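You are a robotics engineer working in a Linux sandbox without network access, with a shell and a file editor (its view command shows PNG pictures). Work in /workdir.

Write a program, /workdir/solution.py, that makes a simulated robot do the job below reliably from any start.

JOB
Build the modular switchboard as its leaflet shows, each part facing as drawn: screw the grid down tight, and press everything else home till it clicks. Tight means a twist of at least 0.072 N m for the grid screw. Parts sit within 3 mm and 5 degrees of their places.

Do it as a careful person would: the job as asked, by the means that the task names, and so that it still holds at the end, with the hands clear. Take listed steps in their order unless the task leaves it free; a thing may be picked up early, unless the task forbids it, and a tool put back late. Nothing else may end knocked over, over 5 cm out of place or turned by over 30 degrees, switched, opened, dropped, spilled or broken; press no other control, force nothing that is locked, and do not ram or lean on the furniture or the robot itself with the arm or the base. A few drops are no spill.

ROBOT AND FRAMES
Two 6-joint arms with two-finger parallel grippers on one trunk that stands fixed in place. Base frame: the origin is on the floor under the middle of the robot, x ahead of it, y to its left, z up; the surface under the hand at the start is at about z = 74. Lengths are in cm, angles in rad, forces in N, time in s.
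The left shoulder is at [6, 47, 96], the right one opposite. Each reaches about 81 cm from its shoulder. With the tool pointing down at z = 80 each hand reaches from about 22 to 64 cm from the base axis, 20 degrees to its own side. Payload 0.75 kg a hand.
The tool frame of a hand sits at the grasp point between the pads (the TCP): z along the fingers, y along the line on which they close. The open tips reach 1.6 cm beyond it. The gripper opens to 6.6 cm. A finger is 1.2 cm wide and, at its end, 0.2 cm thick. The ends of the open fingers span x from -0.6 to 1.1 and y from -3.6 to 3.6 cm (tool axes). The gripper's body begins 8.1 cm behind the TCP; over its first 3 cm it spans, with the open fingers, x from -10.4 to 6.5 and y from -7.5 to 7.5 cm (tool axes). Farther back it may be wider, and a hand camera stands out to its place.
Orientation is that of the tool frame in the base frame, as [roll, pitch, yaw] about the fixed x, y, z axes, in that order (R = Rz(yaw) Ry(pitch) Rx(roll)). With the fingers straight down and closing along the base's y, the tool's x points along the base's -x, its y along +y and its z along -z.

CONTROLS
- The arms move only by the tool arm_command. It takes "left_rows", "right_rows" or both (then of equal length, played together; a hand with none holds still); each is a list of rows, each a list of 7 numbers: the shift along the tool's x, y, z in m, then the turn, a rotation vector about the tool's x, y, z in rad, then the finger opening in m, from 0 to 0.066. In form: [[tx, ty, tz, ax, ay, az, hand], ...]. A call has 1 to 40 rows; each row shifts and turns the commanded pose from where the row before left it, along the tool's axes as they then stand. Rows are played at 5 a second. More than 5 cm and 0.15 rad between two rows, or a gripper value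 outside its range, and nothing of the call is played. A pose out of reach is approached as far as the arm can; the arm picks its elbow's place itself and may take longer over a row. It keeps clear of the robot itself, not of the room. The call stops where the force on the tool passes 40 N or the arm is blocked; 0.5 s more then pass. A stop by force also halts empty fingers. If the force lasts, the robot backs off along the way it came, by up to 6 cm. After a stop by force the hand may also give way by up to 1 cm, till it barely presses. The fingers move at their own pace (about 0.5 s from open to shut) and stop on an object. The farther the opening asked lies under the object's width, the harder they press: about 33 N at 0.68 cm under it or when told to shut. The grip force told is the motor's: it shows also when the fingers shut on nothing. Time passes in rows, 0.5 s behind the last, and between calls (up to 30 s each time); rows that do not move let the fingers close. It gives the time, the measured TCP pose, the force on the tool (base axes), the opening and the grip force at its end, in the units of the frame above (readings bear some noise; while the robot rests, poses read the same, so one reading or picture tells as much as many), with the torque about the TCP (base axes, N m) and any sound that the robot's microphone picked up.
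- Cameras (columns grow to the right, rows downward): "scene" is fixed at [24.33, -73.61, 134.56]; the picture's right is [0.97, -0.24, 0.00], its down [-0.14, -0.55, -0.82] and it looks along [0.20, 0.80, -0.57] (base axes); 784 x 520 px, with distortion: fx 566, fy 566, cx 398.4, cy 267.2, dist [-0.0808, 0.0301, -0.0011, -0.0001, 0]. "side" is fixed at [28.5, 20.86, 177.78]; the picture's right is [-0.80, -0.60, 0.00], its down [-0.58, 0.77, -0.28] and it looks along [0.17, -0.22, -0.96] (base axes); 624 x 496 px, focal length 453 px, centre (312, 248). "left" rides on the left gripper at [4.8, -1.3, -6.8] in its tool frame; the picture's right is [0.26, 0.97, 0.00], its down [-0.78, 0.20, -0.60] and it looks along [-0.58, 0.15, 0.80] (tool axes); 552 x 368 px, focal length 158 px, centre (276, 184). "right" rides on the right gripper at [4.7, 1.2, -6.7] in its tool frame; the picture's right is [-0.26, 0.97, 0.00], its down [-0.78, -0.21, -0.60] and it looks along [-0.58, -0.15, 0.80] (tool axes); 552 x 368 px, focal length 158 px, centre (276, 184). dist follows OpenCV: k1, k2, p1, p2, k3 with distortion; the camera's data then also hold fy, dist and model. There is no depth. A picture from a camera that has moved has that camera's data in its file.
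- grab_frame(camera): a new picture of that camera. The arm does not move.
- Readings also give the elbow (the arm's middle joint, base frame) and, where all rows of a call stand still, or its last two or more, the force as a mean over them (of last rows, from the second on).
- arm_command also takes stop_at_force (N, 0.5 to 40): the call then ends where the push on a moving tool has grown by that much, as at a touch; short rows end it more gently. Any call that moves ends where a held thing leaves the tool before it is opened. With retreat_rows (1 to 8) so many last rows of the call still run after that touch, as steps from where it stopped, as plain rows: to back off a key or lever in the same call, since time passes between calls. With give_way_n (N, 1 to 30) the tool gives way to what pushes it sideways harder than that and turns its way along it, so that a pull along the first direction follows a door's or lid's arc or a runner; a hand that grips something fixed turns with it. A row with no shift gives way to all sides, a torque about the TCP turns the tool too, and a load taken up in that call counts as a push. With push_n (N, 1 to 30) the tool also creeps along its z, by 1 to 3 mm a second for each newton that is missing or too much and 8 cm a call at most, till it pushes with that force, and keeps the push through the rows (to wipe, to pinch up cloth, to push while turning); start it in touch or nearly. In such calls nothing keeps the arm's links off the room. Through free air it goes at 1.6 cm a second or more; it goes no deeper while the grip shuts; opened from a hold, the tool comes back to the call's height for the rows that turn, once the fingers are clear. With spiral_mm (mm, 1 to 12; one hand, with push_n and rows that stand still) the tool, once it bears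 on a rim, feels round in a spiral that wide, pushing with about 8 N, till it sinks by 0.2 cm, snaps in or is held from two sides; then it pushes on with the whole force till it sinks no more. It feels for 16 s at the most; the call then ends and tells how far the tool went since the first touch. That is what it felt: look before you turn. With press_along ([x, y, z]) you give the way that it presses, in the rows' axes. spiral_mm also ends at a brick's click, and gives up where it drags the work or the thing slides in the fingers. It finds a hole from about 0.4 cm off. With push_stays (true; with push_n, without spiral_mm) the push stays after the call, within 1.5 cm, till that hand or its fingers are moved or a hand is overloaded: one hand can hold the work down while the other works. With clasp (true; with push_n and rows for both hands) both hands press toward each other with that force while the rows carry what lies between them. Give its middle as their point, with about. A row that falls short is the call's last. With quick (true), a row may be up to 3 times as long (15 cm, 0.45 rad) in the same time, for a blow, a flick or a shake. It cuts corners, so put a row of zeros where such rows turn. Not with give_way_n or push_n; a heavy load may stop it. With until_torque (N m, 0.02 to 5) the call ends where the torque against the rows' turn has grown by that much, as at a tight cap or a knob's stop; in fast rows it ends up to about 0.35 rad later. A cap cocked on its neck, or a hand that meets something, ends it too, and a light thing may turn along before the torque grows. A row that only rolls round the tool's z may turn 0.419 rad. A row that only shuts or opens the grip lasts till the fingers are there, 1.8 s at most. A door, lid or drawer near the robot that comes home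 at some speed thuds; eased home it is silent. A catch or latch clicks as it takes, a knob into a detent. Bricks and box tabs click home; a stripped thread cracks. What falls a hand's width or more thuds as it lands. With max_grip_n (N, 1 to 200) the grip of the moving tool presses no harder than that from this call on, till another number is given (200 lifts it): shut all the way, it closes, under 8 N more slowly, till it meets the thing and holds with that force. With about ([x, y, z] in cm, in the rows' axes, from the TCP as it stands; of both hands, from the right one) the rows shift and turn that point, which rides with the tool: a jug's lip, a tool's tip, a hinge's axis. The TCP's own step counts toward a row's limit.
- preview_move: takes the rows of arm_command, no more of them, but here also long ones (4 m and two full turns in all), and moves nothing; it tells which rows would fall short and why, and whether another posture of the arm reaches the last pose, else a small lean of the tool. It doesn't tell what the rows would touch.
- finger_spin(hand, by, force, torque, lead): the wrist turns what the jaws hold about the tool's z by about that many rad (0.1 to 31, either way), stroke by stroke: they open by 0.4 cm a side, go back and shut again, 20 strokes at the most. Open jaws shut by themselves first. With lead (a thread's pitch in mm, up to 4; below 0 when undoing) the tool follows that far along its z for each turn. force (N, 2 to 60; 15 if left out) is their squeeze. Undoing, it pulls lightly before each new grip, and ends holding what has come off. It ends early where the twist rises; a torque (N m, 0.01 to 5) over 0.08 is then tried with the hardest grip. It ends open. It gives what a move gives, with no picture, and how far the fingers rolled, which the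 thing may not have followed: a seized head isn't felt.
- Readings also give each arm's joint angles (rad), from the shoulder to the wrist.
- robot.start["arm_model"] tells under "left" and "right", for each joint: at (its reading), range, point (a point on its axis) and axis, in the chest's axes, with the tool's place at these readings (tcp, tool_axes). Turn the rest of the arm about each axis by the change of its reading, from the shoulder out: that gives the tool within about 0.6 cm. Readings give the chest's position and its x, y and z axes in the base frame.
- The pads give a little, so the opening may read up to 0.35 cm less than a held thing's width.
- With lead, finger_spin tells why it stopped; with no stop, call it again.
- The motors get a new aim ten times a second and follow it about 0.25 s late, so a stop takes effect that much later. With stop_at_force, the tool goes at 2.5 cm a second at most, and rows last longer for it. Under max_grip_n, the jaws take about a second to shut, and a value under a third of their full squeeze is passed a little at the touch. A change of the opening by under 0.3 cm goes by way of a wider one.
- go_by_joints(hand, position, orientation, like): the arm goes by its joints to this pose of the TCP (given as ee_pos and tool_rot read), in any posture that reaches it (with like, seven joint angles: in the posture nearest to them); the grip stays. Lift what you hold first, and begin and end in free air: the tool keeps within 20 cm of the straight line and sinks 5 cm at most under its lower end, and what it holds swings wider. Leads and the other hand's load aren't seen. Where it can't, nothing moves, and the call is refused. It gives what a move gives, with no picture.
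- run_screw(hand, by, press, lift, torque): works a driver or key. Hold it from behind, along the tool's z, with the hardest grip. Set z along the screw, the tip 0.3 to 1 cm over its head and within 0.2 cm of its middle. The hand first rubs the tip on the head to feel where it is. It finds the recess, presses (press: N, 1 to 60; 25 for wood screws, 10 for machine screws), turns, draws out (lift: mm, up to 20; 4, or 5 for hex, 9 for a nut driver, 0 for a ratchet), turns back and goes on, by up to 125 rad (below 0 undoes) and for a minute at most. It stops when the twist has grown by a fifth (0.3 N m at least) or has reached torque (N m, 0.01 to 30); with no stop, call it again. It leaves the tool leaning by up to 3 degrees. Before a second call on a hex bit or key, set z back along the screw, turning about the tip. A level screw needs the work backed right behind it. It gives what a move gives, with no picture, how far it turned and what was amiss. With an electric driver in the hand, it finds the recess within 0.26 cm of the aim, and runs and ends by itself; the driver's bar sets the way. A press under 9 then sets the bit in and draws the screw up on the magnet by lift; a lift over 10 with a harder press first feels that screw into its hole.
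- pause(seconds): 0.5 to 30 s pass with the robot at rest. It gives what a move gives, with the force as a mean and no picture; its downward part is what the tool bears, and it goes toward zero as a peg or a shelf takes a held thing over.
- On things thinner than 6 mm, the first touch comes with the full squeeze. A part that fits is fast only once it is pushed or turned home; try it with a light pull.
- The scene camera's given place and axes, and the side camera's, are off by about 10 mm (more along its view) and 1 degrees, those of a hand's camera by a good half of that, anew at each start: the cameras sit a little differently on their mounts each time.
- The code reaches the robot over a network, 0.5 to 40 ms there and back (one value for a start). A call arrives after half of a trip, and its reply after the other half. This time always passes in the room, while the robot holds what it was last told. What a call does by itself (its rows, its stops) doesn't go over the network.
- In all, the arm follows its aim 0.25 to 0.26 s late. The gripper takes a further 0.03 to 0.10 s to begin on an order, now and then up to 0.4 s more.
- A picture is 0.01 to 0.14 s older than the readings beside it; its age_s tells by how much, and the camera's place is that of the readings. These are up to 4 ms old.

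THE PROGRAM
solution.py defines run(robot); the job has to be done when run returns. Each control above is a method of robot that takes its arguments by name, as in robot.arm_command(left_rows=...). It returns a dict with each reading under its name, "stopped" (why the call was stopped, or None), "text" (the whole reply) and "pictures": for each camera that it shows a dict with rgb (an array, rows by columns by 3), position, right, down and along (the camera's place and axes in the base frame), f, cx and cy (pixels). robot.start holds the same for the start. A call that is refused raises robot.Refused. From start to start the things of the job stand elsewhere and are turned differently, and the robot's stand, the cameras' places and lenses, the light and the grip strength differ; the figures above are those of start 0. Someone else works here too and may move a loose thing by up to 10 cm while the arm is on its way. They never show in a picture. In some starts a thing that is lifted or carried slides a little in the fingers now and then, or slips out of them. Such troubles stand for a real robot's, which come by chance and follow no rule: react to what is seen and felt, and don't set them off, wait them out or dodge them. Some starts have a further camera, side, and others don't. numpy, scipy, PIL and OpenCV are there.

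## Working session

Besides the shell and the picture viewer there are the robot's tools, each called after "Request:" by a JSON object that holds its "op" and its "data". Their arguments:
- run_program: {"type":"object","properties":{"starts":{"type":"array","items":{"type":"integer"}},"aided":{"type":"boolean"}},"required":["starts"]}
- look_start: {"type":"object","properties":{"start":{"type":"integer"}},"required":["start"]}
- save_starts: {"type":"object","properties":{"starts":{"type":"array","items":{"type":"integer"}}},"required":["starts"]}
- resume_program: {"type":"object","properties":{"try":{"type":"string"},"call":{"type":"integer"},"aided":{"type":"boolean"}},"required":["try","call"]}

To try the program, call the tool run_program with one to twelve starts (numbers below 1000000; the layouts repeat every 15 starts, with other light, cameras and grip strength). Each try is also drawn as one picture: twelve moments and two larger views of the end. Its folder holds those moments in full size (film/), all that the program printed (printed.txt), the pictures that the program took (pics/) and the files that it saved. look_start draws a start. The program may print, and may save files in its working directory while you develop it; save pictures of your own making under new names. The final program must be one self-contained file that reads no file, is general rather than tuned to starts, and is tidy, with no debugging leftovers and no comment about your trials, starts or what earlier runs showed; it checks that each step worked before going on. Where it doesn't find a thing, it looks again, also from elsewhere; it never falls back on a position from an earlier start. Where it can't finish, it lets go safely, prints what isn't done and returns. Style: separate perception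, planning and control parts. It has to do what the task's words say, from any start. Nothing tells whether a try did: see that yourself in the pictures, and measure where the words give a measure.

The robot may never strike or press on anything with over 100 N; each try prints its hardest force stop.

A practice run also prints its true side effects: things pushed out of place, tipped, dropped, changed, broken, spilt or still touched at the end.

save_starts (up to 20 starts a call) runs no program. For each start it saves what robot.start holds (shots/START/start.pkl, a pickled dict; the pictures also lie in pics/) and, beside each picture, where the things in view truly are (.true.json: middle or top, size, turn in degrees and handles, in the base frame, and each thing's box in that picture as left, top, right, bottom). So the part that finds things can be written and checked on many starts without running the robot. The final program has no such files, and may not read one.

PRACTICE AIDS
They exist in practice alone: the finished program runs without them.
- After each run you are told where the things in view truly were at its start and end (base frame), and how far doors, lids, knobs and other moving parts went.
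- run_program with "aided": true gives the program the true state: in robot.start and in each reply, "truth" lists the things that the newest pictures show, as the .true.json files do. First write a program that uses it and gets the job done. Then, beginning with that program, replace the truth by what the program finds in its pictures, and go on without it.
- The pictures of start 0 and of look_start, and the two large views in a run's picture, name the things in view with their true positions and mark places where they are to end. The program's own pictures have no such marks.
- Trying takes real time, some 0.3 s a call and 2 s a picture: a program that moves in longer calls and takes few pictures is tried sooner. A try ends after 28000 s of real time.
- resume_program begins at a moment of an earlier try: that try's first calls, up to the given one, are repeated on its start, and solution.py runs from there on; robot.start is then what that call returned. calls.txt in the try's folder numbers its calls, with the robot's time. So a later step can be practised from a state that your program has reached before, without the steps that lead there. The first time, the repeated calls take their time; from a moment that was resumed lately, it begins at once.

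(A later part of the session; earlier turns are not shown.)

```bash
cd /workdir && ls && wc -l src/*.py && cat src/a_geometry.py src/b_models.py
```

```text
bak
dev
pics
runs
shots
solution.py
src
start0
v
   154 src/a_geometry.py
   355 src/b_models.py
   565 src/c_perception.py
   383 src/d_planning.py
   157 src/e_control.py
   817 src/f_job.py
  2431 total
"""Builds the modular switchboard of the leaflet with two arms and their hand cameras.

Lengths are in cm, angles in rad, poses are 4 x 4 matrices. The work frame has its origin under the
middle of the wall box, on the mat, with x away from the robot, y to its left and z up.

The file has five parts: geometry, models, perception, planning and control.
"""
import contextlib
import functools
import itertools
from dataclasses import dataclass, field, replace

import cv2
import numpy as np
from scipy.spatial.transform import Rotation

# ======================================================================================
# Geometry
# ======================================================================================

DEG = np.pi / 180
X, Y, Z = np.eye(3)


def shift(x=0.0, y=0.0, z=0.0):
    pose = np.eye(4)
    pose[:3, 3] = x, y, z
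    return pose


def turn(rotation_vector):
    pose = np.eye(4)
    pose[:3, :3] = cv2.Rodrigues(np.asarray(rotation_vector, float))[0]
    return pose


def inverse(pose):
    result = np.eye(4)
    result[:3, :3] = pose[:3, :3].T
    result[:3, 3] = -pose[:3, :3].T @ pose[:3, 3]
    return result


def apply(pose, points):
    return np.asarray(points, float) @ pose[:3, :3].T + pose[:3, 3]


def nudged(pose, step):
    """The pose shifted by step[:3] and turned about its own origin by step[3:], in outer axes."""
    result = turn(step[3:]) @ pose
    result[:3, 3] = pose[:3, 3] + step[:3]
    return result


def difference(pose, reference):
    """The step that nudges the reference into the pose."""
    rotation = Rotation.from_matrix(pose[:3, :3] @ reference[:3, :3].T)
    return np.r_[pose[:3, 3] - reference[:3, 3], rotation.as_rotvec()]


def lever(offset):
    """Turns a small step of a body at one point into its step at a point that lies offset from it."""
    result = np.eye(6)
    result[:3, 3:] = np.cross(offset, np.eye(3))
    return result


def spread(*deviations):
    return np.diag(np.square(deviations))


def length(vectors):
    return np.linalg.norm(vectors, axis=-1)


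def unit(vectors):
    return vectors / np.maximum(length(vectors), 1e-9)[..., None]


def yaw_of(pose):
    return np.arctan2(pose[1, 0], pose[0, 0])


def tilt_of(pose):
    return np.arccos(np.clip(pose[2, 2], -1, 1))


def lattice(*axes):
    return np.stack(np.meshgrid(*axes, indexing="ij"), -1).reshape(-1, len(axes)).astype(float)


FINGERS_DOWN = turn(np.pi * Y)


class Linkage:
    """Kinematics of one arm as its motors read it: waist, shoulder, elbow and three wrist joints."""

    def __init__(self, start, side):
        model = start["arm_model"][side]
        points = np.array(model["point"])
        self.sense = np.sign(model["axis"][0][2])
        self.shoulder = points[1] + start["chest position"]
        upper = points[3] - points[1]
        self.upper = length(upper)
        self.crank = np.arctan2(length(upper[:2]), upper[2]) - model["at"][1]
        self.fore = length(points[5] - points[3])
        self.hand = length(model["tcp"] - points[5])
        self.low, self.high = np.delete(model["range"], 2, axis=0).T
        self.span = self.upper + self.fore
        self.posture = 1  # 1 while the wrist is bent down from the forearm's line, -1 while it is bent up

    def motion(self, q):
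        """The tool's pose, and its step for a unit turn of each joint."""
        s = self.sense
        chain = ((s * Z, q[0], 0), (Y, q[1] + self.crank, self.upper), (Y, q[2] - self.crank, self.fore),
                 (s * Z, q[3], 0), (Y, q[4], 0), (s * Z, q[5], self.hand))
        pose, axes, points = shift(*self.shoulder), [], []
        for axis, angle, link in chain:
            axes.append(pose[:3, :3] @ axis)
            points.append(pose[:3, 3])
            pose = pose @ turn(angle * axis) @ shift(z=link)
        return pose, np.hstack([np.cross(axes, pose[:3, 3] - points), axes]).T

    def pose(self, q):
        return self.motion(q)[0]

    def wrist(self, poses):
        """The wrist's middle as seen from the shoulder."""
        return poses[..., :3, 3] - poses[..., :3, 2] * self.hand - self.shoulder

    def joints(self, poses):
        """Joint angles for one pose or an array of poses, elbow up."""
        wrist = self.wrist(poses)
        heading = np.arctan2(wrist[..., 1], wrist[..., 0])
        cosine = (length(wrist) ** 2 - self.upper ** 2 - self.fore ** 2) / (2 * self.upper * self.fore)
        bend = np.arccos(np.clip(cosine, -1, 1))
        lean = (np.arctan2(length(wrist[..., :2]), wrist[..., 2])
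                - np.arctan2(self.fore * np.sin(bend), self.upper + self.fore * np.cos(bend)))
        slope = lean + bend
        along = np.stack([np.cos(heading) * np.sin(slope), np.sin(heading) * np.sin(slope), np.cos(slope)], -1)
        across = np.stack([-np.sin(heading), np.cos(heading), 0 * heading], -1)
        m = np.stack([np.cross(across, along), across, along], -2) @ poses[..., :3, :3]
        s, p = self.sense, self.posture
        return np.stack([s * heading, lean - self.crank, bend + self.crank,
                         s * np.arctan2(p * m[..., 1, 2], p * m[..., 0, 2]), p * np.arccos(np.clip(m[..., 2, 2], -1, 1)),
                         s * np.arctan2(p * m[..., 2, 1], -p * m[..., 2, 0])], -1)

    def weight_levers(self, q):
        """How strongly the arm's weight turns each joint, in rough units."""
        upper, fore, roll, pitch = q[..., 1] + self.crank, q[..., 1] + q[..., 2], q[..., 3], q[..., 4]
        hand = np.sin(fore) * np.cos(pitch) + np.cos(fore) * np.sin(pitch) * np.cos(roll)
        elbow = np.sin(fore) + 0.2 * hand
        return np.stack([0 * fore, 1.3 * np.sin(upper) + elbow, elbow, -np.sin(fore) * np.sin(pitch) * np.sin(roll),
                         np.cos(fore) * np.sin(pitch) + np.sin(fore) * np.cos(pitch) * np.cos(roll), 0 * fore], -1)
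# ======================================================================================
# Models: the shapes of the kit, the bench and the hand, and what the leaflet asks for
# ======================================================================================


class Shape:
    """A rigid body: the edges that show in a picture, and the blocks and upright drums that fill it."""

    def __init__(self, edges=(), solids=()):
        self.edges = np.array(edges, float).reshape(-1, 2, 3)
        self.solids = np.array(solids, float).reshape(-1, 7)
        self.centres, self.halves, self.round = self.solids[:, :3], self.solids[:, 3:6], self.solids[:, 6] > 0
        self.radius = length(abs(self.centres) + self.halves).max(initial=0)
        self.low = (self.centres - self.halves).min(0, initial=np.inf)
        self.high = (self.centres + self.halves).max(0, initial=-np.inf)

    def distance(self, points):
        """From each point to the body; below zero inside it."""
        offsets = points[..., None, :] - self.centres
        gaps = abs(offsets) - self.halves
        gaps[..., self.round, 0] = length(offsets[..., self.round, :2]) - self.halves[self.round, 0]
        gaps[..., self.round, 1] = -np.inf
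        return (length(np.maximum(gaps, 0)) + np.minimum(gaps.max(-1), 0)).min(-1, initial=np.inf)

    def hides(self, eye, points, margin=-0.03):
        """Whether the body, grown by the margin, stands between the eye and each point."""
        start, halves = eye - self.centres, np.maximum(self.halves + margin, 0.005)
        rays = (points - eye)[:, None] + 1e-9
        enter = (-np.sign(rays) * halves - start) / rays
        leave = (np.sign(rays) * halves - start) / rays
        if self.round.any():
            flat, origin = rays[..., :2], start[self.round, :2]
            nearest = -(flat * origin).sum(-1) / (flat ** 2).sum(-1)
            inside = halves[self.round, 0] ** 2 - ((origin + nearest[..., None] * flat) ** 2).sum(-1)
            chord = np.sign(inside) * np.sqrt(abs(inside)) / length(flat)
            enter[:, self.round, 0], leave[:, self.round, 0] = nearest - chord, nearest + chord
        enter, leave = enter.max(-1), leave.min(-1)
        return ((enter < leave) & (enter < 0.999) & (leave > 0)).any(-1)

    def grown(self, margin):
        return Shape(solids=self.solids + margin * np.array([0, 0, 0, 1, 1, 1, 0]))

    def corners(self):
        return lattice(*zip(self.low, self.high))

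    def surface(self):
        """Points on the block that bounds the body."""
        return lattice(*(np.linspace(a, b, int((b - a) / 2) + 2) for a, b in zip(self.low, self.high)))

    def outline(self, eye):
        """The edges, with the sides of the drums as they are seen from the eye."""
        centres, halves = self.centres[self.round], self.halves[self.round]
        towards = (eye - centres) * [1, 1, 0]
        sine = np.minimum(halves[:, :1] / np.maximum(length(towards), 1e-6)[:, None], 1)
        lines = [self.edges]
        for side in (-1, 1):
            normal = unit(towards) * sine + side * np.cross(Z, unit(towards)) * np.sqrt(1 - sine ** 2)
            middle = centres + halves[:, :1] * normal
            lines.append(np.stack([middle - halves * Z, middle + halves * Z], 1))
        return np.concatenate(lines)


def loop(corners):
    return list(zip(corners, np.roll(corners, -1, axis=0)))


def rectangle(half_x, half_y, z, x=0.0, y=0.0):
    return loop([(x + i * half_x, y + j * half_y, z) for i, j in ((-1, -1), (1, -1), (1, 1), (-1, 1))])


def circle(radius, z, x=0.0, y=0.0):
    angles = np.linspace(0, 2 * np.pi, 12 if radius < 0.8 else 24, endpoint=False)
    radius /= np.cos(angles[1] / 2)
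    return loop([(x + radius * np.cos(a), y + radius * np.sin(a), z) for a in angles])


def frame(half_x, half_y, foot, top):
    """All twelve edges of a block."""
    posts = [((x, y, foot), (x, y, top)) for x in (-half_x, half_x) for y in (-half_y, half_y)]
    return rectangle(half_x, half_y, foot) + rectangle(half_x, half_y, top) + posts


def block(half_x, half_y, foot, top, x=0.0, y=0.0):
    return [(x, y, (foot + top) / 2, half_x, half_y, (top - foot) / 2, 0)]


def drum(radius, foot, top, x=0.0, y=0.0):
    return [(x, y, (foot + top) / 2, radius, radius, (top - foot) / 2, 1)]


def span(xs, ys, zs):
    return block(np.ptp(xs) / 2, np.ptp(ys) / 2, *zs, np.mean(xs), np.mean(ys))


def both(make):
    return make(-1) + make(1)


@dataclass(eq=False)
class Thing:
    shape: Shape
    pose: np.ndarray = field(default_factory=shift)

    def distance(self, points):
        return self.shape.distance(apply(inverse(self.pose), points))

    def hides(self, eye, points, margin=-0.03):
        back = inverse(self.pose)
        return self.shape.hides(apply(back, eye), apply(back, points), margin)


MAT_HEIGHT = 75.2
MAT_X, MAT_Y = (-12.0, 20.18), (-40.56, 39.55)
TABLE_Z, TABLE_FRONT = -1.2, -15.18
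BOX_X, BOX_Y, BOX_TOP = 8.0, 11.25, 5.0
INNER_X, INNER_Y, FLOOR = 7.13, 10.38, 0.66
LEDGE_Y, LEDGE_TOP = 7.64, 4.1
BAR_X, PEG_Y, SCREW_Y, ROW_X, PITCH = 3.0, 2.8, 9.0, 3.35, 2.25

BOX = Shape(
    rectangle(BOX_X, BOX_Y, BOX_TOP) + rectangle(INNER_X, INNER_Y, BOX_TOP) + rectangle(INNER_X, LEDGE_Y, FLOOR)
    + rectangle(INNER_X, LEDGE_Y, LEDGE_TOP)[::2] + both(lambda s: rectangle(0.6, 2.0, FLOOR, s * BAR_X)),
    block(BOX_X, BOX_Y, 0, FLOOR)
    + both(lambda s: span((s * INNER_X, s * BOX_X), (-BOX_Y, BOX_Y), (0, BOX_TOP))
           + span((-BOX_X, BOX_X), (s * INNER_Y, s * BOX_Y), (0, BOX_TOP))
           + span((-INNER_X, INNER_X), (s * LEDGE_Y, s * INNER_Y), (0, LEDGE_TOP))))

BENCH = Shape(
    [((MAT_X[0], MAT_Y[0], 0), (MAT_X[0], MAT_Y[1], 0)), ((MAT_X[1], MAT_Y[0], 0), (MAT_X[1], -10, 0)),
     ((TABLE_FRONT, -60, TABLE_Z), (TABLE_FRONT, 40, TABLE_Z))] + [((MAT_X[0], y, 0), (17, y, 0)) for y in MAT_Y],
    span(MAT_X, MAT_Y, (TABLE_Z, 0)) + span((TABLE_FRONT, 28), (-90, 43), (-5, TABLE_Z)))

RACK_TOP, HOLDER_FLOOR = 2.2, 0.5
CHOCKS = both(lambda s: block(0.65, 4.6, 0, 0.9, 8.65 * s) + block(4.1, 0.65, 0, 0.9, 0, 11.9 * s))
RACK_PLACES = [(-4, 27, RACK_TOP), (11.6, 27, RACK_TOP)]
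RACKS = both(lambda s: sum((block(5.8, 1.0, 0, z, x, y + 8.5 * s) for x, y, z in RACK_PLACES), []))
DRIVER_REST = sum((block(0.3, 0.6, 0, 0.8, x, y) for x in (13.4, 17.2) for y in (-6.5, 7.5)), [])
HOLDER = block(1.0, 3.0, 0, HOLDER_FLOOR, 15.7, -30.4) + both(lambda s: block(0.3, 3.0, 0, 1.3, 15.7 + 0.7 * s, -30.4))
FITTINGS = Shape(solids=CHOCKS + RACKS + DRIVER_REST + HOLDER)

ROOM = Shape(solids=span((MAT_X[1], 22), (-90, 43), (0, 2)) + span((21, 28), (-90, 43), (0, 4.5))
             + span((27, 35), (-120, 90), (0, 90)) + span((-12, 20), (-62, -42.6), (TABLE_Z, 1.3))
             + span((-12, 20), (-100, -62), (0, 8)) + span((20, 28), (-100, -55), (0, 36))
             + sum((span((20.9 + 0.6 * step, 28), (-21, 21), (4, 9 + 5 * step)) for step in range(6)), []))
CLUTTER = Shape(solids=span((TABLE_FRONT, MAT_X[1]), (-42, 42), (0, 4.5)))  # where any loose part may stand
STAND = Shape(solids=span((-30, 18.5), (-62, 62), (60, 83.5)))

WIDEST = 6.6
FINGERTIP = np.array([0.34, 0.0, 1.63])
PAD = FINGERTIP - 0.5 * Z
FINGER_SECTIONS = np.array([  # z, x from, x to, y from and y to beyond the half opening; tool axes
    [1.63, -0.14, 0.82, 0.0, 0.18], [-2.0, -1.44, 1.55, 0.36, 1.77], [-2.8, -1.72, 1.72, 0.44, 2.5],
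    [-3.5, -2.0, 1.9, 0.5, 3.0], [-4.5, -2.33, 2.06, 0.6, 3.1], [-6.0, -2.4, 2.1, 0.7, 3.0],
    [-8.1, -2.4, 2.1, 0.7, 3.0]])


def finger_corners(opening):
    """Corners by finger and cross-section, in tool axes."""
    return np.array([[[(x, side * (opening / 2 + y), z) for x in (x0, x1) for y in (y0, y1)]
                      for z, x0, x1, y0, y1 in FINGER_SECTIONS] for side in (-1, 1)])


def finger_edges(opening, eye):
    """The straight edges that outline the fingers for a camera at the eye, in tool axes."""
    edges = []
    for side, corners in zip((-1, 1), finger_corners(opening)):
        edges.append((corners[0, 3], corners[1, 3]))
        if opening / 2 - side * eye[1] > 0.9:
            edges += [(corners[0, 0], corners[4, 0]), (corners[0, 0], corners[0, 2])]
    return edges


def hand_points(opening, mount):
    """Points on the hand's surface in tool axes, and the room that each should have to spare."""
    heights = np.array([1.63, 1.2, 0.7, 0.1, -0.6, -1.3, -2.0, -2.8, -3.5, -4.5, -6.0])
    sections = np.array([np.interp(-heights, -FINGER_SECTIONS[:, 0], column) for column in FINGER_SECTIONS.T]).T
    points = [lattice(np.linspace(x0, x1, 3), side * (opening / 2 + np.array([y0, y1])), [z])
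              for z, x0, x1, y0, y1 in sections for side in (-1, 1)]
    points += [lattice([-2.7, 0, 3], np.linspace(-1, 1, 7) * max(5.3, opening / 2 + 4.2), [-8.1, -11]),
               lattice([-3.5, 3.5], [-3.5, 3.5], [-15, -19, -23]),
               lattice([-10.4, -8, -6], [-2.3, 0, 2.3], [-9.5, -13.5]),
               mount[:3, 3] + lattice([-0.6, 0.6, 1.8], [-1.2, 0, 1.2], [0.5, -2])]
    points = np.concatenate(points)
    return points, np.interp(-points[:, 2], [-1, 4.5, 8], [0, 0.08, 0.7])


# Colours of level faces, as logarithms against the mat (lightness, red over blue, green over both), and their leeway.
WHITE = (0.95, 0.48, 0.00, 0.18, 0.09, 0.04)
CREAM = (0.83, 0.70, 0.05, 0.20, 0.10, 0.04)
SLATE = (0.79, 0.37, 0.00, 0.25, 0.10, 0.04)
STEEL = (0.50, 0.48, 0.00, 0.55, 0.14, 0.04)
GREY = (0.47, 0.45, 0.00, 0.27, 0.09, 0.04)
BLACK = (-0.35, 0.40, 0.00, 0.40, 0.20, 0.06)
CRIMSON = (0.05, 1.50, -0.44, 0.50, 0.60, 0.20)
ORANGE = (0.15, 2.10, 0.25, 0.40, 0.70, 0.25)
YELLOW = (0.74, 1.60, 0.47, 0.30, 0.45, 0.20)
GREEN = (-0.10, 0.44, 0.50, 0.30, 0.20, 0.18)
BLUE = (0.08, -0.30, -0.09, 0.35, 0.25, 0.05)


def patches(colour, points, normal=Z):
    return [(*point, *normal, *colour) for point in points]


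def coat(colour, half_x, half_y, z):
    """Patches on the four upright faces of a block."""
    return both(lambda s: patches(colour, [(s * half_x, 0.7 * half_y, z)], s * X)
                + patches(colour, [(0, s * half_y, z)], s * Y))


@dataclass(eq=False)
class Kind:
    """A kind of part. Its frame lies in the middle of its foot and is the work frame's way round when built in."""
    name: str
    shape: Shape
    patches: list  # spots whose colours tell it from other kinds: point, normal, colour
    grips: list  # the point between the pads, the heading of the line on which they close, the width there
    outlines: int  # in how many turns about its z it has the same outline
    symmetry: int  # in how many of them it is the same altogether

    @property
    def plate(self):
        return self.shape.high[0] > 6

    def turns(self, count):
        return [turn(2 * np.pi * i / count * Z) for i in range(count)]


class Part(Thing):
    def __init__(self, kind, pose):
        super().__init__(kind.shape, pose)
        self.kind = kind
        self.evidence = 0.0  # the log odds that it faces this way and not the other, where only a small sign tells
        self.inspected = False


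CAP_FOOT, CAP_TOP, ROUND = 2.3, 3.5, 12


def module(name, slots, colour, marks, edges=(), solids=(), symmetry=1):
    cap, body = slots * PITCH / 2 - 0.015, slots * PITCH / 2 - 0.215
    shape = Shape([*frame(1.92, body, 0, CAP_FOOT), *frame(2.25, cap, CAP_FOOT, CAP_TOP), *edges],
                  [*block(1.92, body, 0, CAP_FOOT), *block(2.25, cap, CAP_FOOT, CAP_TOP), *solids])
    spots = marks + coat(colour, 2.25, cap, 2.9) + coat(BLACK, 1.92, body, 0.8) + patches(BLACK, [(0, 0, 0)], -Z)
    return Kind(name, shape, spots, [((0, 0, 3.0), 0, 4.5), ((0, 0, 3.0), 90 * DEG, 2 * cap)], 2 * slots, symmetry)


def switch(name, colour):
    plate = block(1.92, 0.9, CAP_TOP, 3.63) + block(0.6, 0.9, CAP_TOP, 3.75, 1.3) + block(0.3, 0.9, CAP_TOP, 3.83, 1.6)
    marks = patches(WHITE, [(-0.9, 0, 3.63)]) + patches(colour, [(0.3, 0, 3.65), (1.1, 0, 3.75)])
    return module(name, 1, colour, marks, solids=plate)


def bar(name, colour):
    shape = Shape(frame(0.9, 3.5, 0, 1) + frame(0.39, 2.07, 1, 1.35) + both(lambda s: circle(0.27, 1, 0, s * PEG_Y)),
                  block(0.9, 3.5, 0, 1) + block(0.39, 2.07, 1, 1.35))
    spots = (patches(colour, lattice([-0.6, 0.6], [-2.45, 2.45], [1])) + coat(colour, 0.9, 3.5, 0.5)
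             + patches(colour, [(0, -1.5, 0), (0, 1.5, 0)], -Z))
    return Kind(name, shape, spots, [((0, y, 0.8), 0, 1.8) for y in (0, -2.2, 2.2)], 2, 2)


def all_round(height, width):
    return [((0, 0, height), heading * DEG, width) for heading in range(0, 180, 30)]


def ring(radius, z, angles=(0, 90, 180, 270)):
    return [(radius * np.cos(angle * DEG), radius * np.sin(angle * DEG), z) for angle in angles]


FAN_DOTS = ring(1.76, CAP_TOP, (-120, -60, 0))
SOCKET_HOLES = [(1.16, 0, CAP_TOP), (-0.75, 0.96, CAP_TOP), (-0.75, -0.96, CAP_TOP)]
ROCKER = switch("white rocker switch", WHITE)
RED, BELL = switch("red power switch", CRIMSON), switch("grey bell push", GREY)
BLANK = module("cream blank", 1, CREAM, patches(CREAM, lattice([-1.2, 0, 1.2], [0], [CAP_TOP])), symmetry=2)
AMBER = module("amber indicator", 1, WHITE,
               patches(ORANGE, ring(0.6, 3.6, (0, 180))) + patches(WHITE, ring(1.8, CAP_TOP, (0, 180))), symmetry=2)
FAN = module("fan regulator", 2, WHITE, patches(BLUE, FAN_DOTS[:2]) + patches(WHITE, SOCKET_HOLES),
             sum((circle(r, z, x, y) for r, (x, y, z) in zip((0.26, 0.22, 0.18), FAN_DOTS)), []), drum(0.3, CAP_TOP, 4.5))
SOCKET = module("socket", 2, WHITE, patches(BLACK, SOCKET_HOLES) + patches(WHITE, ring(1.2, CAP_TOP, (60, -60))),
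                sum((circle(r, z, x, y) for r, (x, y, z) in zip((0.39, 0.31, 0.31), SOCKET_HOLES)), []))
BLUE_BAR, GREEN_BAR = bar("blue neutral bar", BLUE), bar("green earth bar", GREEN)
SCREW = Kind("grid screw",
             Shape(circle(0.43, 1.8) + circle(0.23, 1.8) + circle(0.18, 0), drum(0.43, 1.4, 1.8) + drum(0.18, 0, 1.4)),
             patches(STEEL, ring(0.3, 1.8)) + coat(STEEL, 0.14, 0.18, 0.7), all_round(1.7, 0.9), ROUND, ROUND)
KNOB = Kind("regulator knob", Shape(circle(1.35, 0) + circle(1.33, 1.35) + circle(0.94, 1.48), drum(1.35, 0, 1.35)),
            patches(STEEL, ring(0.5, 1.48)) + patches(BLACK, ring(1.17, 1.35)) + patches(BLACK, ring(0.8, 0), -Z),
            all_round(0.95, 2.7), ROUND, ROUND)
HANDLE = 15.5  # from the screwdriver's tip to where the fingers hold it
DRIVER = Kind("screwdriver", Shape(
    circle(0.25, 1.55) + circle(1.25, 12.75) + circle(1.6, 18.75),
    drum(0.25, 0.4, 10.3) + drum(1.26, 10.7, 12.75) + drum(1.45, 13.4, 14.2) + drum(1.6, 14.8, 19.4)
    + block(0.05, 0.05, 0, 0.4) + block(0.85, 0.85, 10.3, 20.4)),
    [patch for spoke in ring(1, 0, range(0, 360, 45)) for colour, radius, z in ((GREEN, 1.26, 12), (BLACK, 1.6, 17))
     for patch in patches(colour, [radius * np.array(spoke) + z * Z], spoke)], [], ROUND, ROUND)
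DRIVER_LYING = shift(z=1.45) @ turn(-87 * DEG * X) @ shift(z=-HANDLE)
ROWS = {ROW_X: [AMBER, ROCKER, ROCKER, ROCKER, FAN], -ROW_X: [RED, SOCKET, BLANK, ROCKER, BELL]}
MODULES = sum(ROWS.values(), [])


def slots():
    """Each module's kind, the middle of its slot in the grid and half the slot's width."""
    for x, kinds in ROWS.items():
        y = 3 * PITCH
        for kind in kinds:
            half = round(2 * kind.shape.high[1] / PITCH) * PITCH / 2
            yield kind, x, y - half, half - 0.135
            y -= 2 * half


GRID = Kind("module grid", Shape(
    rectangle(7.01, 10.28, 0.5) + both(lambda s: circle(0.24, 0.5, 0, s * SCREW_Y))
    + sum((rectangle(2.0, half, 0.5, x, y) for _, x, y, half in slots()), []),
    block(1.35, 10.26, 0, 0.5) + both(lambda s: span((s * 5.35, s * 7), (-10.26, 10.26), (0, 0.5))
                                      + span((-7, 7), (s * 6.615, s * 10.26), (0, 0.5)))
    + sum((block(2.1, 0.135, 0, 0.5, x, y + half + 0.135) for _, x, y, half in slots() if y < 5), [])),
    patches(SLATE, lattice([-4, 4], [-8.5, 8.5], [0.5])) + patches(YELLOW, [(0, 0, 0.5)]),
    [((0, PITCH / 2, 0.1), 0, 2.7), ((0, -PITCH / 2, 0.1), 0, 2.7)], 2, 1)
COVER = Kind("cover plate", Shape(
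    frame(8.2, 11.6, 0, 0.7) + both(lambda s: rectangle(2.31, 6.81, 0.7, s * ROW_X)),
    block(1.04, 11.6, 0, 0.7) + both(lambda s: span((s * 5.66, s * 8.2), (-11.6, 11.6), (0, 0.7))
                                     + span((-8.2, 8.2), (s * 6.81, s * 11.6), (0, 0.7)))),
    patches(WHITE, lattice([-7, 0, 7], [-9, 0, 9], [0.7])), [((0, 0, 0.8), 0, 2.08)], 2, 2)


@dataclass(eq=False)
class Seat:
    """The place of one part in the switchboard."""
    kind: Kind
    pose: np.ndarray
    entry: float  # how high over its seat the part meets the rim that guides it
    release: float  # how high over its seat the fingers may let it go
    force: float  # what it takes to make it click, in N; zero where nothing clicks
    part: Part = None
    turned: float = 0.0  # how far the fingers have spun a screw
    done: bool = False


GRID_TOP, MODULE_FOOT, SCREW_FOOT = 4.6, 2.4, 3.2
FACE = MODULE_FOOT + CAP_TOP
FULL_ROWS = Shape(  # all ten modules together, without the hairlines between like colours
    both(lambda s: rectangle(2.25, 6.735, FACE, s * ROW_X))
    + [((-ROW_X - 2.25, i * PITCH, FACE), (-ROW_X + 2.25, i * PITCH, FACE)) for i in (-2, -1, 0, 2)]
    + sum((circle(0.26 - 0.04 * i, FACE, ROW_X + x, y - 2 * PITCH) for i, (x, y, _) in enumerate(FAN_DOTS)), []),
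    both(lambda s: block(2.25, 6.735, GRID_TOP, FACE, s * ROW_X)))


def leaflet():
    """The seats in the order of the leaflet's steps."""
    return [Seat(BLUE_BAR, shift(BAR_X, 0, FLOOR), 0.8, 0.1, 10),
            Seat(GREEN_BAR, shift(-BAR_X, 0, FLOOR), 0.8, 0.1, 10),
            Seat(GRID, shift(z=LEDGE_TOP), BOX_TOP - LEDGE_TOP, 0, 0),
            *(Seat(SCREW, shift(0, y, SCREW_FOOT), GRID_TOP - SCREW_FOOT, 0.45, 0) for y in (-SCREW_Y, SCREW_Y)),
            *(Seat(kind, shift(x, y, MODULE_FOOT), GRID_TOP - MODULE_FOOT, 0.15, 7) for kind, x, y, _ in slots()),
            Seat(COVER, shift(z=BOX_TOP), FACE - BOX_TOP, 0.62, 10),
            Seat(KNOB, shift(ROW_X, -2 * PITCH, FACE), 1.0, 0.2, 7)]
```

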